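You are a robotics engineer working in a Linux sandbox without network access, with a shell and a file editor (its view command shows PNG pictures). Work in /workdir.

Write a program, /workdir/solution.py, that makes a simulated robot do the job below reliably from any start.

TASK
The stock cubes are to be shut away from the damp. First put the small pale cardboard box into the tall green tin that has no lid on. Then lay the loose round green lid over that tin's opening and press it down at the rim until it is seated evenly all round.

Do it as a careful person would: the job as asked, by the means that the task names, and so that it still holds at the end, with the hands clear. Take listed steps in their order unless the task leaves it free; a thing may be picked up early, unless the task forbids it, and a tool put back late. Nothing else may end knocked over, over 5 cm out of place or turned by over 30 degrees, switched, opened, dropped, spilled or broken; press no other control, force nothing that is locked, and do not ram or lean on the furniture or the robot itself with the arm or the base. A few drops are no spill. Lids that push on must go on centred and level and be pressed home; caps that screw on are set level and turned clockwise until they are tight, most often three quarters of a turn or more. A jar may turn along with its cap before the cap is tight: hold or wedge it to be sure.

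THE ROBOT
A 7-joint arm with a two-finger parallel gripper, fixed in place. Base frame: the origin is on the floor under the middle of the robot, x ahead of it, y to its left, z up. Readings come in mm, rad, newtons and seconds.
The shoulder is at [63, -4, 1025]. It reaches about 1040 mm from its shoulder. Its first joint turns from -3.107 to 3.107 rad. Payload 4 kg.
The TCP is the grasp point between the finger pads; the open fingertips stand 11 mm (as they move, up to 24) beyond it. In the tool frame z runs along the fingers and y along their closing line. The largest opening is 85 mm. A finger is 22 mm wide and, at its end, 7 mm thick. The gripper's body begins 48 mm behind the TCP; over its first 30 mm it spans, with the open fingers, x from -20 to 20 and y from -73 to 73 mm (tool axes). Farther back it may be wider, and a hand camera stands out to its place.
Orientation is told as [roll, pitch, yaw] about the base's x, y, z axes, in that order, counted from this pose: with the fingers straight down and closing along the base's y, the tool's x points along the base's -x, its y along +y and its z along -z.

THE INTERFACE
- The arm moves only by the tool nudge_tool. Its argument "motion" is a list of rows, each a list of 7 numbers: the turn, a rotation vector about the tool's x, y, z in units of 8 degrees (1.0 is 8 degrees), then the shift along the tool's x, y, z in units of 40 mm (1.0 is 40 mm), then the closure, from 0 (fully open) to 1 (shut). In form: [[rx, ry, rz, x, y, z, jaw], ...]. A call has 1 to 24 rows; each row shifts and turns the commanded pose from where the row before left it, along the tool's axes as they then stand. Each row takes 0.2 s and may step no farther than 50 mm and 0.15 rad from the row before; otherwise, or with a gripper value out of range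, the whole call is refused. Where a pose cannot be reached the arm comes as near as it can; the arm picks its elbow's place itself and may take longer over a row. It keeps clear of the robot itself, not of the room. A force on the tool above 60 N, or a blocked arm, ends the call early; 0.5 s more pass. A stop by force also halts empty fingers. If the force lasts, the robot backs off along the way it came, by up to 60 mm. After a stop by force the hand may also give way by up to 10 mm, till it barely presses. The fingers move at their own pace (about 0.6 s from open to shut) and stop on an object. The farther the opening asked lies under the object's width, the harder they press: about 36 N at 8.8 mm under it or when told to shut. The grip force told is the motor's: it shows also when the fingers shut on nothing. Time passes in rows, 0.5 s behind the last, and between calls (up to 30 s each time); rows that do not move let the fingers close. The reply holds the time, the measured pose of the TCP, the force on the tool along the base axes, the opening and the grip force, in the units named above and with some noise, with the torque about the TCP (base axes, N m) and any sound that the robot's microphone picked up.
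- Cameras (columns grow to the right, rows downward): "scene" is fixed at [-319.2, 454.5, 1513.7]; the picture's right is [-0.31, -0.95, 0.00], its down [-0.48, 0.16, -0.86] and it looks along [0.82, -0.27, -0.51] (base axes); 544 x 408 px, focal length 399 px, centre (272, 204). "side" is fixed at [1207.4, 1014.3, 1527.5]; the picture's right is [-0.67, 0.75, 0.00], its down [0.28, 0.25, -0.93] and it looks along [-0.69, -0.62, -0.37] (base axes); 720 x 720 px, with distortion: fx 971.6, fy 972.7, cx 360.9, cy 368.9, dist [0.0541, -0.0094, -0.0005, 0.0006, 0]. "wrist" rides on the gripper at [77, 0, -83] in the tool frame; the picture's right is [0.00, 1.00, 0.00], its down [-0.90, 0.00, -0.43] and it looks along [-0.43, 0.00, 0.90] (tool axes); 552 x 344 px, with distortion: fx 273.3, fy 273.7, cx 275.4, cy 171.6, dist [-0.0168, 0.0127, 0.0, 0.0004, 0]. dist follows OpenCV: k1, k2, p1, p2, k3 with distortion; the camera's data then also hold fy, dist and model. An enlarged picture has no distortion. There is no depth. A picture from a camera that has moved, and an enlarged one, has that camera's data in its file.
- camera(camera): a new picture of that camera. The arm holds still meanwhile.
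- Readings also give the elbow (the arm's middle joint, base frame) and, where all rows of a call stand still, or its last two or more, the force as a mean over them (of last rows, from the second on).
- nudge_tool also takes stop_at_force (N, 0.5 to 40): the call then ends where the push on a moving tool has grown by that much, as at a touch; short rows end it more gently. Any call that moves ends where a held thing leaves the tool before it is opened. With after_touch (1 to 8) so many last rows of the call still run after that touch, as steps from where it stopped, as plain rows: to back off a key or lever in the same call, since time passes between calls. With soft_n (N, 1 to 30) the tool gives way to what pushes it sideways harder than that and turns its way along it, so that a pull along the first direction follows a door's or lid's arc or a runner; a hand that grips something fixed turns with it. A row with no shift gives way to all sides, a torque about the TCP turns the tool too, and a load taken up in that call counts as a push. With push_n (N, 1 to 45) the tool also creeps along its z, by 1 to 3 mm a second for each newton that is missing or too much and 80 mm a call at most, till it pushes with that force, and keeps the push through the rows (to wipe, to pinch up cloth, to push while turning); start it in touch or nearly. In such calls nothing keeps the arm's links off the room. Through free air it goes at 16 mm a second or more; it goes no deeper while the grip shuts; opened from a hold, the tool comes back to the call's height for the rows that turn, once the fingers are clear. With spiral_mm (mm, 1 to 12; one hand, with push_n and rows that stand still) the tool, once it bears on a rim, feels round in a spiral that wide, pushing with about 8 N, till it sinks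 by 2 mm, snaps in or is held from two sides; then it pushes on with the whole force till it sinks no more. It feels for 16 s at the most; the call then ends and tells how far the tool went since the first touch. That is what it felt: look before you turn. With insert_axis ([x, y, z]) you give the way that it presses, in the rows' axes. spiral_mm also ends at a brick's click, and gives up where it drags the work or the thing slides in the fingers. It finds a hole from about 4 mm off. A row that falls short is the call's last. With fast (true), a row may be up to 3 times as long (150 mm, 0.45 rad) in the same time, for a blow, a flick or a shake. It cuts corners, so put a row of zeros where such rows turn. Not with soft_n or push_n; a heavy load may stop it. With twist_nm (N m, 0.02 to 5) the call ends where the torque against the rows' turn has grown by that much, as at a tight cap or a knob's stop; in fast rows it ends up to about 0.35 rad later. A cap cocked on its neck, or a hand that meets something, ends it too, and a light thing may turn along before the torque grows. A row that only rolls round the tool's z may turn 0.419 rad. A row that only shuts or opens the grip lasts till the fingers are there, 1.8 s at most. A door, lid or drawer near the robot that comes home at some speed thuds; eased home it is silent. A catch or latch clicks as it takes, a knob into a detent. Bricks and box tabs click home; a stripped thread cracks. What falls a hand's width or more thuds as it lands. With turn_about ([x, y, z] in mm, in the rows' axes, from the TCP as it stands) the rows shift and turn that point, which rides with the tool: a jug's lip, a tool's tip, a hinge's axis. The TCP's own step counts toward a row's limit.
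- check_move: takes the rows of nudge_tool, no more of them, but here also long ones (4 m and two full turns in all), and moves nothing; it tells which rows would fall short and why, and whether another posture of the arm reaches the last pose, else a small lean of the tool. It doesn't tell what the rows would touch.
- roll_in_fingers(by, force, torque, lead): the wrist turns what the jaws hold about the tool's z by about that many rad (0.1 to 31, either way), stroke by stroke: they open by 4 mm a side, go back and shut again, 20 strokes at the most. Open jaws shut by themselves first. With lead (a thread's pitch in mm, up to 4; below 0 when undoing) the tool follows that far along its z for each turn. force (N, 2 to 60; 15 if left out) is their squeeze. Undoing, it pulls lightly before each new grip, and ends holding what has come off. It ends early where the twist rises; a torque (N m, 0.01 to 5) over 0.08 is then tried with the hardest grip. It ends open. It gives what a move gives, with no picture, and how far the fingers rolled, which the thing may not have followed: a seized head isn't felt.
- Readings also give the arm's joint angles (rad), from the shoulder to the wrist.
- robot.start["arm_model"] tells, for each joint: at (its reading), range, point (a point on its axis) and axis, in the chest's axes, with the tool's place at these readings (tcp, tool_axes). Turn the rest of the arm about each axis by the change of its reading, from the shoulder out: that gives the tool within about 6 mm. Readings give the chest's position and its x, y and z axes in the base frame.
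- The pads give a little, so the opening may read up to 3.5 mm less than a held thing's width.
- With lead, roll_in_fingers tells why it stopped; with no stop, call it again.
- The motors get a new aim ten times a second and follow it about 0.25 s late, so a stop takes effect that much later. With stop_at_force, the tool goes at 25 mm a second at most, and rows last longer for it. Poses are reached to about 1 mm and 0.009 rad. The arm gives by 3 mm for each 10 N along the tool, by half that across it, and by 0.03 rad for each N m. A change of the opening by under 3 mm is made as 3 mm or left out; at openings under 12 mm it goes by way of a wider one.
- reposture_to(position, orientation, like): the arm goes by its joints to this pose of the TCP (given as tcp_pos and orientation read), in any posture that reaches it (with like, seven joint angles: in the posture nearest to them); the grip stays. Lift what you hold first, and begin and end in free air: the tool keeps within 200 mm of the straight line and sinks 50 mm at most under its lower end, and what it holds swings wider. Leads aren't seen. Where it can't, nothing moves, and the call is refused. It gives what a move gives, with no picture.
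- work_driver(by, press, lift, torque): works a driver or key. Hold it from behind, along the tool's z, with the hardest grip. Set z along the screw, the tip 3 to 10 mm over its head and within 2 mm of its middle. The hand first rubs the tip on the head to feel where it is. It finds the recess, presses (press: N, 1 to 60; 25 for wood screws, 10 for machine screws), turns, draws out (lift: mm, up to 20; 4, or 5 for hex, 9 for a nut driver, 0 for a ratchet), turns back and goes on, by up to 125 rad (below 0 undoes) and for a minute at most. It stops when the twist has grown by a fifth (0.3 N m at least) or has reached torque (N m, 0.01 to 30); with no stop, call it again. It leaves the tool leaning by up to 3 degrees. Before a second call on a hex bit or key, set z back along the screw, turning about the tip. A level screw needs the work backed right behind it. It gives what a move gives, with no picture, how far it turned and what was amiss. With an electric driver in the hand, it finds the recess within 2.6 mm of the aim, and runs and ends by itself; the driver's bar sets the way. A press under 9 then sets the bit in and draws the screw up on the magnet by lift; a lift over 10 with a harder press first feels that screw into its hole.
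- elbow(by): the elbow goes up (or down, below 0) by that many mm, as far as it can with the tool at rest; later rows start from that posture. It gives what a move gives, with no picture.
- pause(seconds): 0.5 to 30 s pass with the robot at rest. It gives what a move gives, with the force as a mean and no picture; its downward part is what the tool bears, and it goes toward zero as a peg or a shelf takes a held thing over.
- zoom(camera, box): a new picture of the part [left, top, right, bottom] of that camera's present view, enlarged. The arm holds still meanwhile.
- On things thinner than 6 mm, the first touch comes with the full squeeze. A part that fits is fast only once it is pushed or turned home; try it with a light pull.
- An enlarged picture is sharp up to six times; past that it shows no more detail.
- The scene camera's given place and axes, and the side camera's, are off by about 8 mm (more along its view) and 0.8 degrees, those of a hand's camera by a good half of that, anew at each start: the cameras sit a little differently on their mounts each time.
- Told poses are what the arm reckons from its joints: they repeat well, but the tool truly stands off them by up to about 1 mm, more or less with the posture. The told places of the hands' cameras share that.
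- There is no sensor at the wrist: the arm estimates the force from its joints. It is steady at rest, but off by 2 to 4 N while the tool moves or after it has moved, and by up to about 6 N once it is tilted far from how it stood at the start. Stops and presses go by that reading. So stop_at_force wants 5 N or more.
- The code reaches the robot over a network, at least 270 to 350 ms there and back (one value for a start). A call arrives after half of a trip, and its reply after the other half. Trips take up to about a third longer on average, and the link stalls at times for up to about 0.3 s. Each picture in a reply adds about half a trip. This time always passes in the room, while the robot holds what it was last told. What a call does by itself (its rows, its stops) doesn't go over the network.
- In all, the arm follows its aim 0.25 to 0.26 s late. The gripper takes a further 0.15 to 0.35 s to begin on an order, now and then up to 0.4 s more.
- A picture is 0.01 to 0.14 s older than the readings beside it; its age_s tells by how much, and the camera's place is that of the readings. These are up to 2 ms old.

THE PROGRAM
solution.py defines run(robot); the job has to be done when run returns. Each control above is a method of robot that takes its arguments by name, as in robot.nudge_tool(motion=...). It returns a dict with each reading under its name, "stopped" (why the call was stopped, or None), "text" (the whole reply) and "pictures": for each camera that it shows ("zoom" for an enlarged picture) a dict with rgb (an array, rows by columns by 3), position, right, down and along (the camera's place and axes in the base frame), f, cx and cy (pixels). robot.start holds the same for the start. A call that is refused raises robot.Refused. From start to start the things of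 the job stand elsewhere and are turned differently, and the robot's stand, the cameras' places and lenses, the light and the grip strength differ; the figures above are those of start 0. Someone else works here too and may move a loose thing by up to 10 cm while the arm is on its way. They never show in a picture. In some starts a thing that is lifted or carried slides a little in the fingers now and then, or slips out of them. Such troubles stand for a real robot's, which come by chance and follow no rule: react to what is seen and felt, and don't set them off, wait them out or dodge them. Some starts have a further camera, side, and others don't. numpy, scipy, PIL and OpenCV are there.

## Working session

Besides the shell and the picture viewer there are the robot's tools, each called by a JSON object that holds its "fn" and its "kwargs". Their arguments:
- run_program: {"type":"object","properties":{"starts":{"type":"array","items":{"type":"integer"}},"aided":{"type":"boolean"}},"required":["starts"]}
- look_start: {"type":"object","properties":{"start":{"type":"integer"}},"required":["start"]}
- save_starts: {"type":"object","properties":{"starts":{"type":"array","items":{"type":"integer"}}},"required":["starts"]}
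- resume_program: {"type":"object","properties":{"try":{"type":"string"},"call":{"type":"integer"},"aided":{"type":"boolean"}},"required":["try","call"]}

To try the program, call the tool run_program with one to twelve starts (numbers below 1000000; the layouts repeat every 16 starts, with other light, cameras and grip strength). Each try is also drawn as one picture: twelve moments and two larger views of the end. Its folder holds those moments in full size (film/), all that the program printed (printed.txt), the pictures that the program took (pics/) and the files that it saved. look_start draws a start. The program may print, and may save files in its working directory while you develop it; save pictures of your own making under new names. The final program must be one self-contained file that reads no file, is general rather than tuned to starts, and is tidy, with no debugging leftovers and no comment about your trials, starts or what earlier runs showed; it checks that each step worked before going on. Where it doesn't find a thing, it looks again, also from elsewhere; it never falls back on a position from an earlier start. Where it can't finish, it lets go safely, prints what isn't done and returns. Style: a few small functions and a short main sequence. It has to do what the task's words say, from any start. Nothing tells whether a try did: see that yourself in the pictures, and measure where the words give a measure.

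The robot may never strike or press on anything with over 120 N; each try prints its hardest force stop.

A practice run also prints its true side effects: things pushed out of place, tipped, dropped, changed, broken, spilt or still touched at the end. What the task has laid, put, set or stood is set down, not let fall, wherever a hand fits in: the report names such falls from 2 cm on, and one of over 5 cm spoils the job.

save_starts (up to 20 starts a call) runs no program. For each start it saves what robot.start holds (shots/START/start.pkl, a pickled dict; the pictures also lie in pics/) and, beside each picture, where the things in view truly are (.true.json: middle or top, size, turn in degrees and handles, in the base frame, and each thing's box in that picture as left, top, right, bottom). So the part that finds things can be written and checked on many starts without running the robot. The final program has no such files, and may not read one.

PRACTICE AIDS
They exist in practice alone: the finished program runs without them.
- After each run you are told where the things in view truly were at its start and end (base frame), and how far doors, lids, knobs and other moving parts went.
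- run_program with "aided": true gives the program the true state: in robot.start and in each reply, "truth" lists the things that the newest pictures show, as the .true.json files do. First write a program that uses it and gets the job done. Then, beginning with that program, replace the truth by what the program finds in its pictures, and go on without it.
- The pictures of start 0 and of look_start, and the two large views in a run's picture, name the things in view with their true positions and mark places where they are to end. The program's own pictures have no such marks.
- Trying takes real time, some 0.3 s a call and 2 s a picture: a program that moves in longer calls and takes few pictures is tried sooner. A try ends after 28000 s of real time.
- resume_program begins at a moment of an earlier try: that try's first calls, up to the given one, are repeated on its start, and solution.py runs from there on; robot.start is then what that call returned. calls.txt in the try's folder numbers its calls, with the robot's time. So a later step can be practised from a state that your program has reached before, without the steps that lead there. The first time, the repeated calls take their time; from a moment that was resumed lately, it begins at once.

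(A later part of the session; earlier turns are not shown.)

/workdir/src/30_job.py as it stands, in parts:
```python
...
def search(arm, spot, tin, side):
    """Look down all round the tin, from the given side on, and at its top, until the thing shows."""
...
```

{"fn": "run_program", "kwargs": {"starts": [56,57,58,59,60,61,62,63,64,65,66,67], "aided": true}}

```text
start 56: the program ran to its end; ended at 316 s after 146 calls; force stops 0; side effects: none; picture: runs/079_start56/film.png
truly, at the start (base frame, mm): stock cube box middle [687.0, 169.0, 756.0], turned -117.0 degrees; stained cracker tin middle [507.0, 330.0, 894.0], turned -22.0 degrees
truly, at the end (base frame, mm): stock cube box middle [553.0, 305.0, 760.0], turned 151.0 degrees; stained cracker tin middle [507.0, 330.0, 894.0], turned -22.0 degrees; stained tin lid middle [507.0, 331.0, 1066.0], turned -136.0 degrees
truly, parts that move: dial turns from 0 (shut) to 355 (open) degrees: 0 at the start, 0 to 0 on the way, 0 at the end
The box is in the tin, and the lid is seated all round.

start 57: the program ran to its end; ended at 527 s after 245 calls; force stops 0; side effects: none; picture: runs/079_start57/film.png
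truly, at the start (base frame, mm): stock cube box middle [798.0, 116.0, 756.0], turned -28.0 degrees; stained cracker tin middle [566.0, 330.0, 895.0], turned -54.0 degrees
truly, at the end (base frame, mm): stock cube box middle [597.0, 337.0, 761.0], turned 144.0 degrees; stained cracker tin middle [579.0, 338.0, 895.0], turned -50.0 degrees; stained tin lid middle [577.0, 337.0, 1068.0], turned -24.0 degrees
truly, parts that move: dial turns from 0 (shut) to 355 (open) degrees: 0 at the start, 0 to 0 on the way, 0 at the end; kitchen scale tare button slides from 0 (shut) to 2 (open) mm: -0 at the start, -0 to -0 on the way, -0 at the end
The box is in the tin, and the lid is seated all round.

start 58: the program ran to its end; ended at 358 s after 162 calls; force stops 0; side effects: none; picture: runs/079_start58/film.png
truly, at the start (base frame, mm): stock cube box middle [710.0, 215.0, 758.0], turned -75.0 degrees; stained cracker tin middle [432.0, 276.0, 894.0], turned 46.0 degrees
truly, at the end (base frame, mm): stock cube box middle [446.0, 269.0, 760.0], turned -29.0 degrees; stained cracker tin middle [432.0, 276.0, 894.0], turned 46.0 degrees
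truly, parts that move: dial turns from 0 (shut) to 355 (open) degrees: 0 at the start, 0 to 0 on the way, 0 at the end
Not done: seat the lid on the tin (the lid is nowhere to be seen).

start 59: the program ran to its end; ended at 279 s after 135 calls; force stops 0; side effects: none; picture: runs/079_start59/film.png
truly, at the start (base frame, mm): stock cube box middle [716.0, 1.0, 756.0], turned -83.0 degrees; stained cracker tin middle [595.0, 293.0, 895.0], turned -60.0 degrees
truly, at the end (base frame, mm): stock cube box middle [593.0, 303.0, 761.0], turned -36.0 degrees; stained cracker tin middle [594.0, 293.0, 895.0], turned -60.0 degrees; stained tin lid middle [592.0, 292.0, 1068.0], turned -158.0 degrees
truly, parts that move: dial turns from 0 (shut) to 355 (open) degrees: 0 at the start, 0 to 0 on the way, 0 at the end
The box is in the tin, and the lid is seated all round.

start 60: the program ran to its end; ended at 283 s after 130 calls; force stops 1, the hardest at 60 N; side effects: none; picture: runs/079_start60/film.png
truly, at the start (base frame, mm): stock cube box middle [631.0, 129.0, 756.0], turned 152.0 degrees; stained cracker tin middle [462.0, 310.0, 894.0], turned 86.0 degrees
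truly, at the end (base frame, mm): stock cube box middle [457.0, 311.0, 760.0], turned 152.0 degrees; stained cracker tin middle [462.0, 311.0, 894.0], turned 86.0 degrees; stained tin lid middle [462.0, 310.0, 1066.0], turned -139.0 degrees
truly, parts that move: dial turns from 0 (shut) to 355 (open) degrees: 0 at the start, 0 to 0 on the way, 0 at the end
The box is in the tin, and the lid is seated all round.

start 61: the program ran to its end; ended at 384 s after 182 calls; force stops 1, the hardest at 60 N; side effects: none; picture: runs/079_start61/film.png
truly, at the start (base frame, mm): stock cube box middle [587.0, 24.0, 756.0], turned -62.0 degrees; stained cracker tin middle [507.0, 244.0, 894.0], turned -54.0 degrees
truly, at the end (base frame, mm): stock cube box middle [504.0, 248.0, 760.0], turned -38.0 degrees; stained cracker tin middle [506.0, 245.0, 894.0], turned -55.0 degrees; stained tin lid middle [506.0, 245.0, 1066.0], turned 12.0 degrees
truly, parts that move: dial turns from 0 (shut) to 355 (open) degrees: 0 at the start, 0 to 0 on the way, 0 at the end
The box is in the tin, and the lid is seated all round.

start 62: the program ran to its end; ended at 282 s after 134 calls; force stops 0; side effects: none; picture: runs/079_start62/film.png
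truly, at the start (base frame, mm): stock cube box middle [760.0, 213.0, 756.0], turned -159.0 degrees; stained cracker tin middle [418.0, 346.0, 894.0], turned 83.0 degrees
truly, at the end (base frame, mm): stock cube box middle [405.0, 356.0, 760.0], turned 165.0 degrees; stained cracker tin middle [418.0, 346.0, 894.0], turned 83.0 degrees; stained tin lid middle [419.0, 346.0, 1066.0], turned -128.0 degrees
truly, parts that move: dial turns from 0 (shut) to 355 (open) degrees: 0 at the start, 0 to 0 on the way, 0 at the end
The box is in the tin, and the lid is seated all round.

start 63: the program ran to its end; ended at 415 s after 190 calls; force stops 0; side effects: none; picture: runs/079_start63/film.png
truly, at the start (base frame, mm): stock cube box middle [637.0, 173.0, 756.0], turned 145.0 degrees; stained cracker tin middle [465.0, 342.0, 894.0], turned -31.0 degrees
truly, at the end (base frame, mm): stock cube box middle [483.0, 334.0, 760.0], turned 155.0 degrees; stained cracker tin middle [465.0, 342.0, 894.0], turned -31.0 degrees; stained tin lid middle [466.0, 343.0, 1066.0], turned -155.0 degrees
truly, parts that move: dial turns from 0 (shut) to 355 (open) degrees: 0 at the start, 0 to 0 on the way, 0 at the end
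The box is in the tin, and the lid is seated all round.

start 64: the program ran to its end; ended at 280 s after 134 calls; force stops 0; side effects: none; picture: runs/079_start64/film.png
truly, at the start (base frame, mm): stock cube box middle [550.0, 127.0, 756.0], turned -119.0 degrees; stained cracker tin middle [482.0, 329.0, 895.0], turned -65.0 degrees
truly, at the end (base frame, mm): stock cube box middle [479.0, 333.0, 761.0], turned -23.0 degrees; stained cracker tin middle [482.0, 329.0, 895.0], turned -65.0 degrees; stained tin lid middle [480.0, 329.0, 1068.0], turned -148.0 degrees
truly, parts that move: dial turns from 0 (shut) to 355 (open) degrees: 0 at the start, 0 to 0 on the way, 0 at the end
The box is in the tin, and the lid is seated all round.

start 65: the program ran to its end; ended at 287 s after 136 calls; force stops 0; side effects: none; picture: runs/079_start65/film.png
truly, at the start (base frame, mm): stock cube box middle [660.0, 154.0, 756.0], turned -156.0 degrees; stained cracker tin middle [458.0, 307.0, 894.0], turned -17.0 degrees
truly, at the end (base frame, mm): stock cube box middle [457.0, 309.0, 760.0], turned 150.0 degrees; stained cracker tin middle [458.0, 307.0, 894.0], turned -16.0 degrees; stained tin lid middle [459.0, 307.0, 1066.0], turned -134.0 degrees
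truly, parts that move: dial turns from 0 (shut) to 355 (open) degrees: 0 at the start, 0 to 0 on the way, 0 at the end
The box is in the tin, and the lid is seated all round.

start 66: the program ran to its end; ended at 272 s after 131 calls; force stops 0; side effects: none; picture: runs/079_start66/film.png
truly, at the start (base frame, mm): stock cube box middle [576.0, 213.0, 756.0], turned -34.0 degrees; stained cracker tin middle [453.0, 382.0, 894.0], turned 135.0 degrees
truly, at the end (base frame, mm): stock cube box middle [449.0, 382.0, 760.0], turned -21.0 degrees; stained cracker tin middle [453.0, 382.0, 894.0], turned 135.0 degrees; stained tin lid middle [453.0, 382.0, 1066.0], turned -152.0 degrees
truly, parts that move: dial turns from 0 (shut) to 355 (open) degrees: 0 at the start, 0 to 0 on the way, 0 at the end
The box is in the tin, and the lid is seated all round.

start 67: the program ran to its end; ended at 272 s after 129 calls; force stops 0; side effects: none; picture: runs/079_start67/film.png
truly, at the start (base frame, mm): stock cube box middle [598.0, 64.0, 756.0], turned 178.0 degrees; stained cracker tin middle [453.0, 247.0, 894.0], turned 165.0 degrees
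truly, at the end (base frame, mm): stock cube box middle [480.0, 225.0, 760.0], turned 141.0 degrees; stained cracker tin middle [453.0, 247.0, 894.0], turned 165.0 degrees; stained tin lid middle [454.0, 247.0, 1066.0], turned -145.0 degrees
truly, parts that move: dial turns from 0 (shut) to 355 (open) degrees: 0 at the start, 0 to 0 on the way, 0 at the end
The box is in the tin, and the lid is seated all round.
```

```bash
cd /workdir && python dev/rep.py 079 | cut -c1-1200
```

```text
56: t0.55 (109/120) cal 0.92 b0.82 room31 b0.79 {thud@24} | TROUBLE the load slipped out of the fingers b0.84 room31 b0.8 t0.27 (104/104) {thud@44} | inside 0.07529083 on 0.01(-10,3) l0.31 (65/120) room132 l0.37 (98/113) t0.05 (65/65) held 9.4 -0.9 -2.8 -0. -1.3 44 57 laid 7.2 on 0.24(2,0) T[507 330 1068] plate -0.3 -0.3 -0.3 -1.2 e1.8 F1 {snap@110} >0.4 e-0.1 F3 >-0.2 e0.1 F2 >0.1 e0.1 F1 >-0.1 e-0.1 F2 >-0.2 END [507 331 1066] 0
57: t0.2 (82/89) t0.27 (114/120) cal 0.91 b0.68 room52 b0.59 t0.21 (103/103) {thud@34} | inside 0.100222215 on 0.02(116,-2) l0.32 (93/120) room174 l0.38 (113/113) | TROUBLE the load slipped out of the fingers OUTLINE 0.2 [16. 10. 0.] on 0.09(-4,0) T[567 328 1071] plate 0.2 -0.3 -0.6 -0.2 e6.0 room57 t0.1 (82/84) held 12.6 -2.5 7.3 -1.6 -1.9 55 70 laid 7.5 on 0.25(3,3) T[580 338 1071] plate 0.5 -0.8 -0.5 0.0 e4.4 room55 t0.09 (66/68) held 0.9 -1.2 2.9 -1.6 0.2 15 53 | TROUBLE the lid does not show clearly in the hand on 0.25(3,6) T[580 341 1070] room54 t0.08 (78/80) held 11.4 -3.2 -0.6 -0.8 -1.3 55 67 laid 7.3 on 0.24(0,-2) T[577 337 1070] plate 0.2 -0.5 -0.4 0.1 e1.4 F1 {snap@209} >0.2 e-0.1 F1 >0.1 e-0.2 F0 >-0.1 e0.0 F1 >0.0 e-0.8 F2 >-0.8 END [577 337 1068] 1
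58: t0.43 (96/114) cal 0.93 b0.54 room32 b0.51 t0.27 (104/104) {thud@32} | inside 0.070833944 on 0.01(-4,-12) l0.31 (59/120) room161 l0.37 (107/113) {thud@53} | TROUBLE the load slipped out of the fingers on 0.01(10,4) l0.06 l0.05 l0.02 l0.01 l0.02 l0.02 l0.02 l0.01 l0.01 l0.01 l0.01 l0.03 | TROUBLE the lid is nowhere to be seen on 0.01(12,3) l0.06 l0.05 l0.02 l0.01 l0.02 l0.03 l0.02 l0.02 l0.01 l0.01 l0.01 l0.03 | TROUBLE the lid is nowhere to be seen on 0.01(12,4) l0.06 l0.05 l0.02 l0.01 l0.02 l0.03 l0.02 l0.02 l0.01 l0.01 l0.01 l0.03 | TROUBLE the lid is nowhere to be seen END [219 502 724] 0
59: t0.44 (117/120) cal 0.91 b0.56 room104 b0.78 t0.26 (106/107) {thud@33} | inside 0.086786084 on 0.01(-9,8) l0.34 (120/120) room211 l0.36 (112/112) t0.11 (77/77) held 9.7 -0.4 2.3 -0.1 1. 61 69 laid 5.0 on 0.30(2,-2) T[594 291 1070] plate 0.9 -0.2 -0.0 0.3 e1.1 F4 {snap@98} >0.1 e0.2 F2 >0.2 e-0.1 F3 >0.0 e-0.0 F5 >0.0 e0.0 F4 >-0.0 END [592 292 1068] 1
60: t0.29 (100/102) cal 0.92 b0.57 room31 b0.51 t0.21 (80/81) {thud@32} | inside 0.07991989 on 0.02(56,60) l0.31 (69/120) room140 l0.35 (105/112) t0.04 (57/57) held 6.8 -0.4 -2. -1.1 -0.1 38 48 laid 5.7 on 0.15(2,-2) T[462 310 1068] plate 0.3 0.1 0.2 0.2 e0.8 F0 {snap@92} >-0.1 e-0.1 F2 >0.1 e-0.1 F5 >-0.1 e-0.2 F1 >-0.2 e0.1 F2 >0.2 END [462 310 1066] 0
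61: t0.4 (120/120) cal 0.92 b0.62 room48 b0.79 t0.27 (103/103) {thud@33} | inside 0.08678385 on 0.01(-9,6) l0.32 (68/120) room198 l0.37 (112/113) t0.09 (67/67) held 12.7 0.3 3.3 0.5 -1.8 61 70 laid 8.6 on 0.22(3,2) T[509 245 1070] plate 0.2 0.2 0.3 0.2 e4.5 room57 t0.08 (73/74) held 13.7 0.2 5.3 0.4 -1.3 62 75 laid 7.9 on 0.23(0,-2) T[506 245 1068] plate 0.2 0.5 0.4 0.1 e1.4 {snap@144} F1 >0.2 e-0.1 F1 >-0.1 e0.1 F6 >0.1 e0.0 F4 >0.1 e0.1 F1 >-0.0 END [506 245 1066] 0
62: t0.37 (120/120) cal 0.97 b0.56 room39 b0.55 t0.27 (104/105) {thud@34} | inside 0.06782575 on 0.03(4,-9) l0.32 (82/120) room129 l0.37 (113/114) t0.1 (77/77) held 3.3 -0.7 -3.9 0.4 0.9 47 57 laid 4.2 on 0.16(2,0) T[418 346 1068] plate -1.0 -0.9 -1.1 -1.3 e1.8 F6 {snap@98} >0.3 e-0.0 F2 >0.1 e-0.1 F2 >-0.1 e0.1 F2 >-0.0 e-0.1 F1 >-0.1 END [419 346 1066] 0
63: t0.26 (102/102) cal 0.96 b0.62 room43 b0.58 {thud@24} | TROUBLE the load slipped out of the fingers b0.69 room53 b0.63 | TROUBLE the load slipped out of the fingers b0.7 room56 b0.77 t0.18 (91/91) {thud@56} | inside 0.07466136 on 0.01(69,-50) l0.31 (60/120) room161 l0.35 (85/113) | TROUBLE the load slipped out of the fingers on 0.01(69,-48) l0.31 (65/120) room172 l0.34 (70/110) | TROUBLE the load slipped out of the fingers on 0.01(69,-48) l0.31 (58/120) room179 l0.35 (67/110) t0.04 (56/57) held 40.2 -1.2 4. 0.2 -2.3 48 85 laid 7.8 on 0.18(2,0) T[466 342 1068] plate -0.2 -0.3 -0.5 -0.9 e1.6 F2 {snap@154} >0.3 e-0.2 F2 >-0.1 e0.1 F2 >0.1 e0.3 F1 >0.3 e-0.3 F1 >-0.3 END [466 343 1066] 0
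64: t0.49 (120/120) cal 0.93 b0.52 room28 b0.71 t0.28 (104/104) {thud@32} | inside 0.07230078 on 0.02(10,-4) l0.33 (109/120) room114 l0.36 (113/114) t0.09 (77/77) held 14. -0. 3.1 0.4 -0.9 75 92 laid 7.3 on 0.25(-2,0) T[480 328 1070] plate 1.3 0.1 0.2 1.3 e1.7 F2 {snap@98} >0.3 e0.4 F5 >0.1 e0.6 F3 >0.4 e0.1 F6 >0.1 e-0.1 F2 >0.1 END [480 329 1068] 1
65: t0.32 (93/109) cal 0.92 b0.65 room32 b0.57 t0.26 (103/104) {thud@35} | inside 0.065745525 on 0.04(-9,8) l0.32 (115/120) room177 l0.36 (111/112) t0.06 (72/72) held 8. -0.7 -3.8 1.1 0.1 47 60 laid 6.0 on 0.30(0,-2) T[459 307 1068] plate 0.0 -0.2 -0.1 -0.0 e1.4 F7 {snap@100} >0.0 e-0.2 F4 >-0.1 e0.0 F5 >0.0 e-0.1 F6 >-0.1 e-0.3 F4 >-0.2 END [459 307 1066] 0
66: t0.29 (120/120) cal 0.95 b0.61 room35 b0.61 t0.3 (105/105) {thud@31} | inside 0.10857959 on 0.03(-6,8) l0.31 (77/120) room118 l0.38 (113/115) t0.12 (82/82) held 11.7 -0.2 7.3 -0.9 -0.9 72 91 laid 6.8 on 0.28(0,0) T[452 382 1068] plate -0.3 0.2 0.0 -0.1 e1.9 F1 {snap@95} >0.2 e0.1 F4 >0.1 e-0.0 F4 >-0.0 e-0.1 F1 >-0.1 e-0.0 F1 >0.0 END [453 382 1066] 0
67: t0.33 (120/120) cal 0.96 b0.61 room47 b0.65 t0.27 (104/104) {thud@32} | inside 0.087262 on 0.03(-8,8) l0.34 (106/120) room181 l0.37 (114/114) t0.06 (73/73) held 15.8 -0.3 -2.3 0.1 -1.7 70 87 laid 8.0 on 0.26(0,0) T[453 247 1068] plate -0.1 -0.2 -0.3 -0.3 e1.6 F5 {snap@92} >-0.1 e-0.2 F4 >-0.2 e-0.4 F6 >-0.2 e0.0 F3 >0.0 e-0.0 F2 >0.0 END [454 247 1066] 0
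```

```bash
cd /workdir && grep -n -B8 -A14 "TROUBLE the load" runs/079_start58/log.txt | cut -c1-300; grep -h "left the tool" runs/07[89]_*/log.txt | cut -c1-200
```

```text
64-46 90.8 persist/shut_tin/take_lid/grip nudge {'motion': 5} [166.1, 557.9, 837.0] [-0.002, -0.001, -2.382] F [-0.8, 0.1, -0.1] gap 28.1 0.0 J [1.4, 0.8, 0.0, 1.3, -0.0, 1.0, -0.6]  
65-47 92.2 persist/shut_tin/take_lid/move nudge {'motion': 2} [163.5, 560.2, 765.3] [0.0, -0.001, -2.382] F [-0.8, -0.1, 0.1] gap 28.1 0.2 J [1.4, 0.9, 0.0, 1.4, -0.0, 0.9, -0.6]  
66-48 95.6 persist/shut_tin/take_lid/touch nudge {'motion': 13, 'stop_at_force': 6} [164.4, 561.3, 747.8] [-0.002, -0.001, -2.382] F [0.2, 0.6, 1.2] gap 28.1 0.0 J [1.4, 0.9, 0.0, 1.4, -0.0, 0.8, -0.6]  
67-49 97.8 persist/shut_tin/take_lid/take/grip nudge {'motion': 5} [164.5, 561.4, 748.1] [0.0, -0.001, -2.381] F [0.4, 1.4, 1.4] gap 9.9 24.6 J [1.4, 0.9, 0.0, 1.4, -0.0, 0.8, -0.6]  
68-50 99.0 persist/shut_tin/take_lid/move nudge {'motion': 2} [164.5, 562.0, 772.9] [-0.004, -0.001, -2.382] F [0.7, -1.1, -1.4] gap 9.9 24.5 J [1.4, 0.9, -0.0, 1.4, -0.0, 0.9, -0.6]  
69-51 103.2 persist/shut_tin/take_lid/move nudge {'motion': 16} [145.2, 582.0, 1167.9] [-0.052, 0.068, -2.382] F [0.7, 0.1, -0.6] gap 9.9 24.7 J [1.4, 0.7, 0.0, 0.4, -0.0, 1.9, -0.7]  
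70-52 107.8 persist/shut_tin/put_on/move nudge {'motion': 19} [374.4, 338.2, 1168.3] [-0.009, 0.003, -2.384] F [-1.1, 1.6, -0.7] gap 8.7 25.3 J [0.8, 0.4, 0.0, 1.0, -0.0, 1.8, -0.0]  
71-53 109.2 persist/shut_tin/put_on/locate/aim/travel/move nudge {'motion': 14} [391.3, 323.0, 1173.2] [0.0, 0.0, -2.063] F [0.2, 0.6, -0.2] gap 0.0 19.6 J [0.8, 0.4, -0.0, 1.0, 0.0, 1.8, 0.3] stopped in row 4: the held thing left the tool; the commanded pose is  ['heard: thud']
72:   # TROUBLE the load slipped out of the fingers
73-54 111.3 persist/let_go/release/grip nudge {'motion': 5} [391.4, 323.0, 1173.2] [0.0, 0.0, -2.063] F [0.1, 0.6, -0.3] gap 12.2 0.0 J [0.8, 0.4, -0.0, 1.0, 0.0, 1.8, 0.3]  
74-55 114.1 persist/shut_tin/lid_on/look_down/grip nudge {'motion': 5} [391.4, 323.0, 1173.2] [0.0, 0.0, -2.063] F [0.0, 0.4, -0.3] gap 84.7 0.1 J [0.8, 0.4, -0.0, 1.0, 0.0, 1.8, 0.3]  
75-56 117.1 persist/shut_tin/lid_on/look_down/aim/travel/move nudge {'motion': 11} [428.3, 263.3, 1238.5] [0.072, 0.0, -0.932] F [-0.7, 1.1, -0.6] gap 84.7 0.1 J [0.5, 0.4, -0.2, 0.8, 0.1, 1.9, 1.5]  
76-57 persist/shut_tin/lid_on/look_down/look camera {'camera': 'wrist'}  [('box', [446.0, 269.0, 760.0], -29.0, 0), ('tin', [432.0, 276.0, 894.0], 46.0, 0)]
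77-   # outline 0.29 [ 4. -2.  0.]
78-   # laid lid 0.01 0 [10.5  4.5  0. ]
79-58 121.2 persist/shut_tin/search/aim/travel/move nudge {'motion': 13} [240.4, 520.4, 1219.3] [0.124, 0.094, -1.098] F [0.0, 1.3, -0.2] gap 84.7 0.0 J [1.2, 0.6, -0.2, 0.5, 0.2, 1.9, 0.7]  
80-59 persist/shut_tin/search/look camera {'camera': 'wrist'}  [('box', [446.0, 269.0, 760.0], -29.0, 0), ('tin', [432.0, 276.0, 894.0], 46.0, 0)]
81-   # lid 0.06 [317.98 355.33 727.5 ]
82-60 123.9 persist/shut_tin/search/aim/travel/move nudge {'motion': 7} [106.5, 416.2, 1220.7] [0.003, 0.001, -0.402] F [0.6, 0.9, 0.6] gap 84.7 0.0 J [1.2, 0.3, -0.4, 0.9, 0.1, 1.9, 1.2]  
83-61 125.0 persist/shut_tin/search/aim/travel/move elbow {'by': 100} [106.9, 416.7, 1220.5] [0.0, 0.004, -0.403] F [0.3, 0.9, -0.2] gap 84.7 0.1 J [1.2, 0.3, -0.4, 0.9, 0.1, 1.9, 1.2]  ['out of reach, approached as far as the arm can: row 1']
84-62 persist/shut_tin/search/look camera {'camera': 'wrist'}  [('box', [446.0, 269.0, 760.0], -29.0, 0), ('tin', [432.0, 276.0, 894.0], 46.0, 0)]
85-   # lid 0.05 [319.76 357.42 727.5 ]
86-63 129.2 persist/shut_tin/search/aim/travel/move nudge {'motion': 14} [419.7, 498.0, 1214.4] [0.133, 0.286, -1.789] F [0.3, -0.2, -1.2] gap 84.7 0.1 J [0.9, 0.6, -0.1, 0.5, 0.1, 1.7, 0.4]  
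54 106.0 persist/shut_tin/take_lid/move nudge {'motion': 16} [221.4, 564.2, 963.0] [-0.002, -0.002, -2.298] F [-0.4, -0.3, -0.7] gap 0.0 24.2 J [1.2, 0.7, -0.2, 1.0, 0.2, 1.4, -0.5] stopped in row 8: 
50 106.5 persist/shut_tin/take_lid/move nudge {'motion': 2} [167.4, 633.9, 770.1] [-0.002, -0.002, -2.438] F [0.3, 0.7, -0.3] gap 0.0 25.2 J [1.4, 1.1, 0.1, 1.0, -0.1, 1.1, -0.7] stopped in row 2: the
24 46.0 persist/stow_box/take_box/rise/move nudge {'motion': 16} [688.0, 166.8, 996.6] [0.0, 0.248, -2.053] F [1.2, -1.6, -2.1] gap 17.3 0.1 J [0.2, 0.8, 0.0, 0.9, -0.2, 1.3, 1.0] stopped in row 10: t
53 109.2 persist/shut_tin/put_on/locate/aim/travel/move nudge {'motion': 14} [391.3, 323.0, 1173.2] [0.0, 0.0, -2.063] F [0.2, 0.6, -0.2] gap 0.0 19.6 J [0.8, 0.4, -0.0, 1.0, 0.0, 1.8, 0.3] stopped in
24 48.3 persist/stow_box/take_box/rise/move nudge {'motion': 16} [638.8, 171.6, 1167.4] [-0.117, 0.096, 2.545] F [-0.9, -0.5, 0.2] gap 17.6 0.0 J [0.4, 0.7, 0.3, 0.5, -0.2, 1.8, -0.8] stopped in row 1
36 72.1 persist/stow_box/take_box/rise/move nudge {'motion': 16} [685.6, 175.4, 880.6] [0.007, 0.004, 2.269] F [-0.1, -0.8, 0.8] gap 17.2 0.1 J [0.4, 1.0, 0.3, 0.9, -0.3, 1.4, -1.0] stopped in row 5: 
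75 158.5 persist/shut_tin/take_lid/move nudge {'motion': 16} [189.6, 597.5, 857.6] [-0.003, 0.0, -2.31] F [0.6, 0.7, -0.1] gap 0.0 15.9 J [1.3, 0.9, -0.0, 1.1, 0.0, 1.2, -0.5] stopped in row 4: the he
91 193.8 persist/shut_tin/take_lid/move nudge {'motion': 16} [179.9, 605.3, 852.4] [0.002, 0.0, -2.328] F [1.1, -1.0, 1.4] gap 0.0 15.9 J [1.3, 0.9, -0.1, 1.1, 0.1, 1.2, -0.6] stopped in row 4: the he
```

View /workdir/runs/079_start58/film.png

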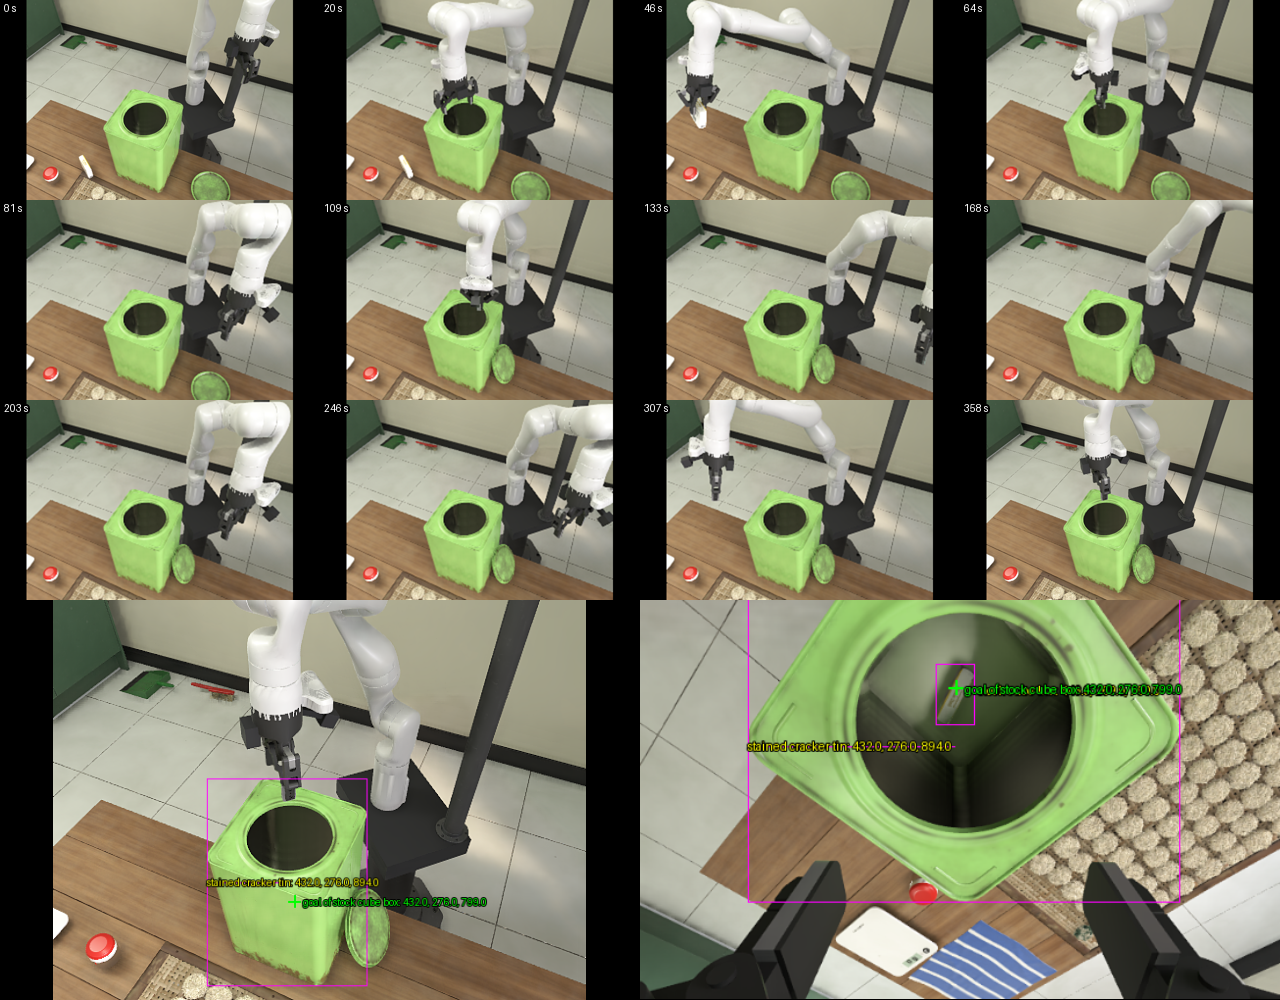

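```bash
cd /workdir && cat > dev/slips.py <<'EOF'
import sys,glob,re
for d in sorted(sum((glob.glob(f'runs/{p}_start*') for p in sys.argv[1:]),[])):
    L=open(d+'/log.txt').read().split('\n'); cur=None; outs=[]
    for l in L:
        m=re.search(r"\} \[([^\]]*)\] \[[^\]]*\] F \[[^\]]*\] gap ([\d.]+) ([\d.]+)",l)
        if '/take/grip' in l:
            cur=['L' if 'take_lid' in l else 'B','z%.1f'%float(m.group(1).split(',')[2]),'f'+m.group(3),m.group(2)]; outs.append(cur)
        elif cur and m:
            if 'release' in l: cur=None; continue
            if cur[0]=='L' or 'left' in l: cur.append(m.group(2) if 'left the' not in l else 'SLIP@%s z%s'%(l.split()[2].split('/')[2],m.group(1).split(',')[2]))
        elif cur and '# held' in l: cur.append('(droop %s)'%l.replace('[',' ').split()[2])
    print(d[5:], ' || '.join(' '.join(c) for c in outs))
EOF
python dev/slips.py 051 061 078 079
```

```text
051_start32 B z776.1 f25.8 23.7 || L z747.7 f44.0 9.9 9.9 SLIP@take_lid z 908.4 || L z747.5 f43.7 7.7 7.2 SLIP@take_lid z 845.9 || L z747.6 f43.5 7.2 0.0 || L z747.9 f43.4 7.2 7.2 7.2 (droop 4.3) 7.2 7.2 7.2 7.2
051_start33 B z776.7 f13.8 23.8 || L z747.2 f23.0 10.6 9.9 9.9 (droop 3.4) 9.9 9.9 9.9 9.9
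051_start34 B z776.6 f41.9 23.7 || L z747.4 f43.9 9.2 8.8 8.8 (droop 6.5) 8.8 8.8 8.8 8.8
051_start35 B z776.9 f20.1 23.7 || L z747.1 f33.4 10.4 9.9 9.9 9.9 (droop 6.6) SLIP@put_on z 1175.2
051_start36 B z778.3 f33.7 23.6 || L z748.0 f34.8 7.2 7.2 7.2 (droop 4.9) 7.2 7.2 7.2 7.2
051_start37 B z777.9 f25.9 24.1 || L z747.3 f34.3 9.9 9.9 9.9 (droop 8.1) 9.6 9.6 9.6 9.6
051_start38 B z777.4 f19.9 23.7 || L z747.1 f33.6 10.4 9.9 9.9 (droop 6.7) 9.9 9.9 9.9 9.9
051_start39 B z778.1 f31.3 23.8 || L z747.2 f33.0 7.9 7.6 7.6 (droop 8.6) 7.6 7.6 7.6 7.6
061_start40 B z777.4 f19.6 23.8 SLIP@take_box z 1069.0 || B z777.2 f19.1 23.8 SLIP@take_box z 882.6 || B z777.6 f19.7 23.8 SLIP@take_box z 881.6 || B z777.5 f19.6 23.8 SLIP@take_box z 1035.7 || B z744.2 f16.5 74.1 || L z746.0 f20.2 7.0 6.6 SLIP@lay_lid z 981.0
061_start41 B z777.2 f40.7 23.5 || L z745.7 f42.7 7.2 6.7 6.7 (droop 9.7) 6.7 6.7 6.7 6.7
061_start42 B z778.1 f38.7 23.4 || L z746.0 f40.0 10.1 10.1 10.1 (droop 5.3) 10.1 10.1 10.1 10.1 10.1
061_start43 B z777.9 f23.6 23.7 || L z746.7 f39.6 7.1 7.1 SLIP@lay_lid z 879.1 || L z746.2 f39.4 7.1 6.9 7.1 (droop 11.9) 7.1 7.1 7.1 7.1
061_start44 B z777.4 f21.8 23.7 SLIP@take_box z 1130.1 || B z743.4 f21.3 71.5 SLIP@take_box z 848.0 || B z745.2 f26.6 73.6 || L z746.8 f27.7 9.6 9.1 SLIP@lay_lid z 858.1 || L z746.1 f27.7 7.7 7.2 7.2 7.2 (droop 16.) 7.2 7.2 7.2 7.2
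061_start45 B z776.4 f34.1 23.6 || L z747.1 f43.3 7.2 7.2 7.2 (droop 4.2) 6.8 6.8 6.8 7.2
061_start46 B z777.3 f26.0 23.6 || L z746.6 f27.1 10.4 10.0 10.0 (droop 11.8) 10.0 10.0 10.0 10.0
061_start47 B z777.9 f31.1 23.7 || L z745.7 f31.6 9.9 9.6 9.3 (droop 13.2) 8.7 8.4 8.4 8.4
078_start48 B z778.1 f29.8 23.7 || L z746.0 f30.6 9.9 9.9 SLIP@take_lid z 963.0 || L z747.1 f31.2 10.4 9.9 9.9 9.9 9.9 9.9 (droop 8.9) 9.9 9.9 9.9
078_start49 B z777.4 f25.2 23.5 || L z747.1 f42.6 10.5 10.1 10.1 10.1 10.1 (droop 7.6) 10.1 10.1 10.1
078_start50 B z777.7 f23.0 23.9 || L z746.0 f30.3 7.1 6.9 7.1 7.1 7.1 (droop 17.6) 7.1 7.1 7.1
078_start51 B z776.9 f28.4 23.5 || L z745.4 f29.8 10.5 10.1 9.7 9.7 9.7 (droop 9.2) 9.7 9.7 9.7 || L z1091.9 f29.6 7.6 6.7 6.7 6.7 7.1 7.1 (droop 10.9) 7.1 7.1 7.1 || L z1091.8 f29.4 7.1 6.7 6.7 6.7 7.1 7.1 (droop 11.) 7.1 7.1 7.1 7.1 7.1
078_start52 B z777.1 f35.0 23.8 || L z746.6 f37.1 10.4 10.1 10.1 10.1 10.1 (droop 5.6) 10.1 10.1 10.1
078_start53 B z777.9 f21.4 24.0 || L z745.9 f21.3 10.0 9.6 9.6 9.6 9.6 (droop 13.4) 9.6 9.6 9.6 9.6 9.6
078_start54 B z777.7 f18.1 23.8 || L z746.0 f30.3 9.7 SLIP@take_lid z 770.1 || L z745.7 f31.3 7.2 6.8 7.2 7.2 7.2 (droop 23.) 7.2 7.2 7.2
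078_start55 B z777.5 f37.2 23.4 || L z746.5 f39.0 7.3 6.6 6.6 6.6 6.6 (droop 10.) 6.6 6.6 6.6
079_start56 B z777.3 f30.4 23.6 SLIP@take_box z 996.6 || B z777.3 f30.2 23.6 || L z745.7 f38.5 10.1 9.5 9.5 9.5 9.5 (droop 9.4) 9.5 9.5 9.5
079_start57 B z777.1 f17.9 23.6 || L z745.7 f29.4 9.6 8.8 8.8 7.2 3.6 || L z1093.4 f30.1 7.6 7.2 7.2 7.2 7.2 (droop 12.6) 7.2 7.2 7.2 || L z1093.9 f29.8 10.0 9.6 9.6 9.6 9.6 (droop 0.9) 9.6 9.6 9.6 || L z1095.8 f29.9 10.4 10.0 10.0 10.0 10.0 (droop 11.4) 10.0 10.0 10.0
079_start58 B z776.2 f14.9 23.9 || L z748.1 f24.6 9.9 9.9 9.9 8.7 SLIP@put_on z 1173.2
079_start59 B z777.0 f16.3 23.5 || L z747.1 f27.2 9.9 9.9 9.9 9.9 9.9 (droop 9.7) 9.9 9.9 9.9
079_start60 B z777.8 f40.2 23.5 || L z746.8 f42.0 10.4 9.9 9.9 9.9 9.9 (droop 6.8) 9.9 9.9 9.9
079_start61 B z776.7 f30.6 23.5 || L z746.2 f31.4 10.0 9.7 9.7 9.7 9.7 (droop 12.7) 9.7 9.7 9.7 || L z1092.8 f31.3 9.7 8.9 8.9 8.9 8.9 8.9 (droop 13.7) 8.9 8.9 8.9
079_start62 B z777.2 f20.9 23.6 || L z747.5 f27.9 9.7 9.7 9.7 9.7 9.7 (droop 3.3) 9.7 9.7 9.7
079_start63 B z777.0 f12.5 23.9 SLIP@take_box z 1167.4 || B z776.8 f12.1 23.5 SLIP@take_box z 880.6 || B z777.5 f11.4 23.5 || L z745.5 f20.2 10.5 10.1 SLIP@take_lid z 857.6 || L z747.1 f19.5 9.7 9.2 SLIP@take_lid z 852.4 || L z745.8 f20.1 7.1 6.7 7.1 7.1 6.7 (droop 40.2) 6.7 6.7 6.7
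079_start64 B z777.5 f19.7 23.6 || L z745.7 f22.6 10.4 10.1 10.1 10.1 10.1 10.1 (droop 14.) 10.1 10.1 10.1
079_start65 B z777.2 f19.9 23.4 || L z747.4 f33.0 9.4 9.4 9.4 9.4 9.1 (droop 8.) 9.1 9.1 9.1
079_start66 B z776.7 f28.4 23.8 || L z746.2 f36.5 7.2 6.8 7.2 7.2 7.2 (droop 11.7) 7.2 7.2 7.2
079_start67 B z777.4 f12.1 24.1 || L z746.2 f20.1 10.5 9.9 9.9 9.9 9.9 (droop 15.8) 9.9 9.9 9.9
```

```bash
cd /workdir && awk '/take_lid\/take/{f=1} f' runs/079_start57/log.txt | grep -v "feel_top" | sed -e 's/persist\/shut_tin\///' -e 's/J \[[^]]*\]//' -e "s/('box'[^)]*), //" | cut -c1-210 | head -75
```

```text
52 110.8 take_lid/take/grip nudge {'motion': 5} [262.9, 589.7, 745.7] [0.005, 0.005, -2.29] F [-0.3, 1.5, 1.2] gap 9.6 29.4   
53 112.0 take_lid/move nudge {'motion': 2} [263.3, 589.5, 770.6] [0.002, 0.003, -2.292] F [0.8, 1.2, -0.1] gap 8.8 30.2   
54 116.1 take_lid/move nudge {'motion': 16} [244.6, 605.3, 1166.6] [-0.094, 0.211, -2.302] F [0.3, 1.3, -1.4] gap 8.8 29.3   
55 120.3 put_on/move nudge {'motion': 17} [500.4, 385.1, 1168.0] [0.007, 0.089, -2.288] F [-0.2, 1.3, -0.2] gap 7.2 29.7   
56 123.5 put_on/locate/aim/travel/move nudge {'motion': 12} [557.7, 305.8, 1195.2] [0.159, 0.009, -0.986] F [-1.7, 3.6, 3.0] gap 3.6 25.3   
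   # TROUBLE the load slipped out of the fingers
57 126.0 persist/let_go/release/grip nudge {'motion': 5} [558.2, 306.0, 1194.8] [0.161, 0.005, -0.984] F [-0.5, 0.4, 0.7] gap 16.0 0.1   
58 128.6 lid_on/look_down/grip nudge {'motion': 5} [558.2, 306.0, 1194.8] [0.161, 0.005, -0.984] F [-0.6, 0.4, 0.8] gap 85.2 0.0   
59 129.8 lid_on/look_down/aim/travel/move nudge {'motion': 2} [540.6, 301.4, 1231.4] [0.199, -0.01, -1.0] F [-0.4, 1.0, 0.5] gap 85.2 0.1   
60 lid_on/look_down/look camera {'camera': 'wrist'}  [('tin', [579.0, 337.0, 895.0], -50.0, 1), ('lid', [567.0, 328.0, 1071.0], -166.0, 9)]
   # outline 0.2 [16. 10.  0.]
   # laid lid 0.09 0 [-4.5  0.   0. ]
61 133.1 seat_lid/grip nudge {'motion': 5} [540.3, 301.3, 1231.9] [0.201, -0.004, -1.0] F [0.7, 0.4, 0.7] gap 0.0 22.3   
   # plate [ 0.25 -0.35 -0.55 -0.17]
83 185.2 seat_lid/rest_on/poise/move nudge {'motion': 1} [686.0, 325.7, 1107.1] [0.276, 0.166, -1.635] F [0.2, -0.1, 2.7] gap 0.0 21.8   
84 186.2 seat_lid/rest_on/poise/move nudge {'motion': 1} [686.2, 324.4, 1112.5] [0.276, 0.166, -1.635] F [0.1, 1.5, 0.8] gap 0.0 22.1   
85 188.1 seat_lid/rest_on/poise/move nudge {'motion': 5} [523.8, 338.0, 1112.9] [-0.002, -0.002, -1.574] F [0.2, 1.4, 1.4] gap 0.0 21.9   
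86 189.1 seat_lid/rest_on/poise/move nudge {'motion': 1} [523.7, 338.2, 1102.4] [-0.007, -0.002, -1.564] F [-0.7, 0.3, 1.4] gap 0.0 21.8   
87 191.9 seat_lid/rest_on nudge {'motion': 10} [522.9, 338.3, 1092.9] [0.003, 0.007, -1.564] F [-2.8, 2.4, 15.2] gap 0.0 20.1   
   # ease 5.97 [522.9 338.3] [-2.8, 2.4, 15.2]
88 193.5 seat_lid/back_off nudge {'motion': 4} [524.1, 337.9, 1131.3] [-0.004, 0.0, -1.564] F [-0.3, 1.3, 0.1] gap 0.0 22.4   
   # grasp 57.5 32.88 [ 494.35  338.5  1092.5 ] [ 0. -0.  0.]
89 194.6 take_lid/hover/travel/rise/move nudge {'motion': 1} [524.2, 338.5, 1168.1] [0.056, 0.044, -1.564] F [-1.7, 1.1, 0.0] gap 0.0 22.1   
90 195.7 take_lid/hover/travel/move nudge {'motion': 1} [494.8, 338.6, 1181.9] [0.049, 0.033, -1.574] F [-0.8, 1.4, 1.4] gap 0.0 21.9   
91 198.1 take_lid/grip nudge {'motion': 5} [494.6, 338.4, 1182.7] [0.047, 0.033, -1.574] F [-0.9, 1.5, 0.8] gap 28.0 0.0   
92 199.3 take_lid/move nudge {'motion': 2} [493.6, 338.9, 1113.0] [0.004, 0.002, -1.569] F [-0.2, 0.2, 1.8] gap 28.0 0.0   
93 202.9 take_lid/touch nudge {'motion': 14, 'stop_at_force': 6} [493.8, 339.0, 1092.7] [0.005, 0.003, -1.569] F [-1.9, 1.1, 1.9] gap 28.0 0.1   
94 205.3 take_lid/take/grip nudge {'motion': 5} [494.1, 338.3, 1093.4] [0.004, 0.0, -1.571] F [-0.4, 1.1, 4.2] gap 7.6 30.1   
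95 206.5 take_lid/move nudge {'motion': 2} [493.6, 338.7, 1115.7] [-0.002, 0.002, -1.567] F [-0.7, 2.2, 1.0] gap 7.2 29.6   
96 208.1 take_lid/move nudge {'motion': 3} [468.7, 338.5, 1168.8] [-0.002, 0.002, -1.567] F [-0.3, 1.2, 0.1] gap 7.2 29.7   
97 209.3 put_on/move nudge {'motion': 2} [495.0, 338.1, 1167.3] [0.027, 0.021, -1.568] F [-0.2, 0.4, -0.2] gap 7.2 30.1   
98 211.3 put_on/locate/aim/travel/move nudge {'motion': 6} [570.4, 311.2, 1190.0] [0.185, -0.006, -0.993] F [-0.1, 0.7, -1.0] gap 7.2 29.6   
99 put_on/locate/look camera {'camera': 'wrist'}  [('tin', [579.0, 337.0, 895.0], -50.0, 1), ('lid', [645.0, 347.0, 1168.0], -132.0, 4)]
   # tin 0.1 [ 575.85  333.5  1068.  ]
   # tin fit [577.82 336.41] 82 84
   # outline 0.06 [-2. -2.  0.]
100 put_on/look camera {'camera': 'wrist'}  [('tin', [579.0, 337.0, 895.0], -50.0, 1), ('lid', [645.0, 347.0, 1168.0], -132.0, 4)]
   # held [12.6 -2.5  7.3] [-1.6 -1.9] 55 70
101 214.2 put_on/move nudge {'motion': 4} [505.2, 298.9, 1126.8] [0.219, 0.05, -0.997] F [-0.1, 1.5, 1.2] gap 7.2 29.6   
102 215.2 put_on/move nudge {'motion': 1} [505.9, 301.1, 1104.6] [0.225, 0.047, -0.988] F [0.5, 0.9, 1.4] gap 7.2 29.8   
103 218.3 put_on/touch nudge {'motion': 14, 'stop_at_force': 6} [505.5, 300.2, 1093.6] [0.227, 0.047, -0.988] F [-1.6, 1.0, 2.2] gap 7.2 29.5  stopped in row 12: the force on the tool changed by as much as was 
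   # laid True [0.07 0.64 7.46]
104 220.6 put_on/release/grip nudge {'motion': 5} [505.6, 300.3, 1094.4] [0.227, 0.045, -0.986] F [-0.3, 1.7, 3.0] gap 18.8 0.0   
105 221.6 put_on/move nudge {'motion': 1} [505.4, 299.9, 1122.6] [0.225, 0.047, -0.988] F [0.9, 0.5, 0.4] gap 18.8 0.2   
106 224.2 lid_on/look_down/grip nudge {'motion': 5} [505.5, 300.3, 1123.1] [0.224, 0.04, -0.979] F [0.2, 0.4, 0.6] gap 85.2 0.0   
107 225.4 lid_on/look_down/aim/travel/rise/move nudge {'motion': 2} [505.0, 300.3, 1167.8] [0.224, 0.04, -0.979] F [-0.1, 0.8, 0.0] gap 85.2 0.0   
108 226.8 lid_on/look_down/aim/travel/move nudge {'motion': 2} [549.4, 307.3, 1232.8] [0.236, 0.005, -1.0] F [-0.2, 0.2, 0.7] gap 85.2 0.1   
109 lid_on/look_down/look camera {'camera': 'wrist'}  [('tin', [579.0, 337.0, 895.0], -50.0, 1), ('lid', [580.0, 338.0, 1071.0], -132.0, 3)]
   # outline 0.22 [2. 2. 0.]
   # laid lid 0.25 0 [3. 3. 0.]
110 230.0 seat_lid/grip nudge {'motion': 5} [549.3, 307.0, 1233.6] [0.238, 0.004, -1.0] F [-1.0, 1.0, 1.1] gap 0.0 21.6   
   # plate [ 0.47 -0.76 -0.51  0.01]
132 282.1 seat_lid/rest_on/poise/move nudge {'motion': 1} [683.0, 323.6, 1106.2] [0.262, 0.164, -1.637] F [0.2, 1.0, 0.4] gap 0.0 21.1   
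133 283.1 seat_lid/rest_on/poise/move nudge {'motion': 1} [683.0, 322.0, 1113.0] [0.271, 0.168, -1.637] F [0.0, 0.2, 0.1] gap 0.0 21.6   
134 288.2 seat_lid/rest_on/poise/move nudge {'motion': 21} [614.2, 374.7, 1110.3] [-0.218, 0.044, 2.347] F [0.7, 0.3, 1.4] gap 0.0 21.7   
135 289.2 seat_lid/rest_on/poise/move nudge {'motion': 1} [613.9, 373.8, 1103.4] [-0.209, 0.035, 2.356] F [0.6, 0.2, 0.2] gap 0.0 21.1   
136 292.4 seat_lid/rest_on nudge {'motion': 11} [614.1, 373.5, 1093.0] [-0.222, 0.037, 2.356] F [-0.1, 0.4, 11.2] gap 0.0 21.4   
   # ease 4.44 [614.1 373.5] [-0.1, 0.4, 11.2]
137 294.0 seat_lid/back_off nudge {'motion': 4} [605.8, 367.6, 1129.4] [-0.21, 0.037, 2.356] F [0.1, 1.1, 1.1] gap 0.0 21.4   
   # grasp 55.78 25.65 [ 547.79  414.46 1092.5 ] [ 0.06 -0.08  0.  ]
138 295.0 take_lid/hover/travel/rise/move nudge {'motion': 1} [605.7, 368.3, 1166.9] [-0.29, 0.049, 2.353] F [1.3, 0.6, -0.7] gap 0.0 21.6   
139 298.4 take_lid/hover/travel/move nudge {'motion': 12} [547.5, 414.3, 1185.0] [-0.082, 0.274, -2.737] F [-0.5, 1.8, 1.3] gap 0.0 21.1   
140 300.9 take_lid/grip nudge {'motion': 5} [547.6, 414.2, 1183.9] [-0.082, 0.272, -2.738] F [0.2, 1.5, 1.0] gap 28.0 0.0   
141 302.2 take_lid/move nudge {'motion': 2} [548.1, 413.9, 1113.5] [-0.04, 0.13, -2.73] F [-0.8, 1.3, 0.1] gap 28.0 0.0   
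142 306.0 take_lid/touch nudge {'motion': 15, 'stop_at_force': 6} [547.5, 414.3, 1093.0] [-0.042, 0.131, -2.73] F [-0.5, 0.4, 4.0] gap 28.0 0.8   
143 308.4 take_lid/take/grip nudge {'motion': 5} [547.4, 413.6, 1093.9] [-0.031, 0.131, -2.73] F [-1.2, -0.8, 4.7] gap 10.0 29.8   
144 309.7 take_lid/move nudge {'motion': 2} [547.7, 414.8, 1116.1] [-0.039, 0.132, -2.73] F [-0.1, 0.6, -0.3] gap 9.6 29.5   
145 311.1 take_lid/move nudge {'motion': 3} [565.0, 432.5, 1168.4] [-0.092, 0.305, -2.742] F [-0.8, -0.3, 0.6] gap 9.6 29.9   
146 312.5 put_on/move nudge {'motion': 3} [541.8, 414.7, 1168.7] [-0.072, 0.234, -2.738] F [-0.1, 2.0, 0.7] gap 9.6 30.0   
147 316.6 put_on/locate/aim/travel/move nudge {'motion': 16} [569.7, 309.2, 1189.9] [0.175, 0.002, -0.995] F [0.3, 1.8, -0.4] gap 9.6 30.1   
148 put_on/locate/look camera {'camera': 'wrist'}  [('tin', [579.0, 338.0, 895.0], -50.0, 1), ('lid', [643.0, 351.0, 1178.0], -34.0, 9)]
   # tin 0.09 [ 587.82  331.41 1068.  ]
   # tin fit [577.62 336.65] 66 68
   # outline 0.04 [ 4. -4.  0.]
149 put_on/look camera {'camera': 'wrist'}  [('tin', [579.0, 338.0, 895.0], -50.0, 1), ('lid', [643.0, 351.0, 1177.0], -34.0, 9)]
```

```bash
cd /workdir && cat > solution.py <<'EOF'
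def run(robot):
    for k in range(3):
        r = robot.camera(camera="wrist")
        print([(t['name'], t.get('centre'), t.get('tilt')) for t in r.get('truth', []) if 'lid' in t['name']])
        r = robot.pause(seconds=1)
        print(r['time'], r['finger_gap'], r['tcp_pos'])
EOF
```

```text
(no output)
```

{"fn": "resume_program", "kwargs": {"try": "079_start58", "call": 52, "aided": true}}

```text
start 58: the program ran to its end; ended at 115 s after 6 calls; force stops 0; side effects: old tin/cap is still touched; picture: runs/080_start58/film.png
truly, at the start (base frame, mm): stock cube box middle [710.0, 215.0, 758.0], turned -75.0 degrees; stained cracker tin middle [432.0, 276.0, 894.0], turned 46.0 degrees
truly, at the end (base frame, mm): stock cube box middle [446.0, 269.0, 760.0], turned -29.0 degrees; stained cracker tin middle [432.0, 276.0, 894.0], turned 46.0 degrees; stained tin lid middle [344.0, 359.0, 1070.0], turned -43.0 degrees
truly, parts that move: dial turns from 0 (shut) to 355 (open) degrees: 0 at the start, 0 to 0 on the way, 0 at the end
[('stained tin lid', [344.0, 359.0, 1071.0], 115)]
110.1 8.7 [374.1, 338.5, 1167.7]
[('stained tin lid', [344.0, 360.0, 1070.0], 115)]
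112.4 8.7 [374.1, 338.5, 1167.7]
[('stained tin lid', [344.0, 360.0, 1070.0], 115)]
114.7 8.7 [374.1, 338.5, 1167.8]
```

{"fn": "resume_program", "kwargs": {"try": "079_start57", "call": 55, "aided": true}}

```text
start 57: the program ran to its end; ended at 127 s after 6 calls; force stops 0; side effects: old tin/cap is still touched; picture: runs/081_start57/film.png
truly, at the start (base frame, mm): stock cube box middle [798.0, 116.0, 756.0], turned -28.0 degrees; stained cracker tin middle [566.0, 330.0, 895.0], turned -54.0 degrees
truly, at the end (base frame, mm): stock cube box middle [584.0, 327.0, 761.0], turned 141.0 degrees; stained cracker tin middle [566.0, 330.0, 895.0], turned -54.0 degrees; stained tin lid middle [540.0, 352.0, 1089.0], turned 128.0 degrees
truly, parts that move: dial turns from 0 (shut) to 355 (open) degrees: 0 at the start, 0 to 0 on the way, 0 at the end; kitchen scale tare button slides from 0 (shut) to 2 (open) mm: -0 at the start, -0 to -0 on the way, -0 at the end
[('stained tin lid', [540.0, 351.0, 1089.0], 48)]
122.6 7.2 [500.3, 385.3, 1168.4]
[('stained tin lid', [540.0, 352.0, 1089.0], 49)]
124.9 7.2 [500.3, 385.3, 1168.5]
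[('stained tin lid', [540.0, 352.0, 1089.0], 48)]
127.2 7.2 [500.3, 385.3, 1168.5]
```

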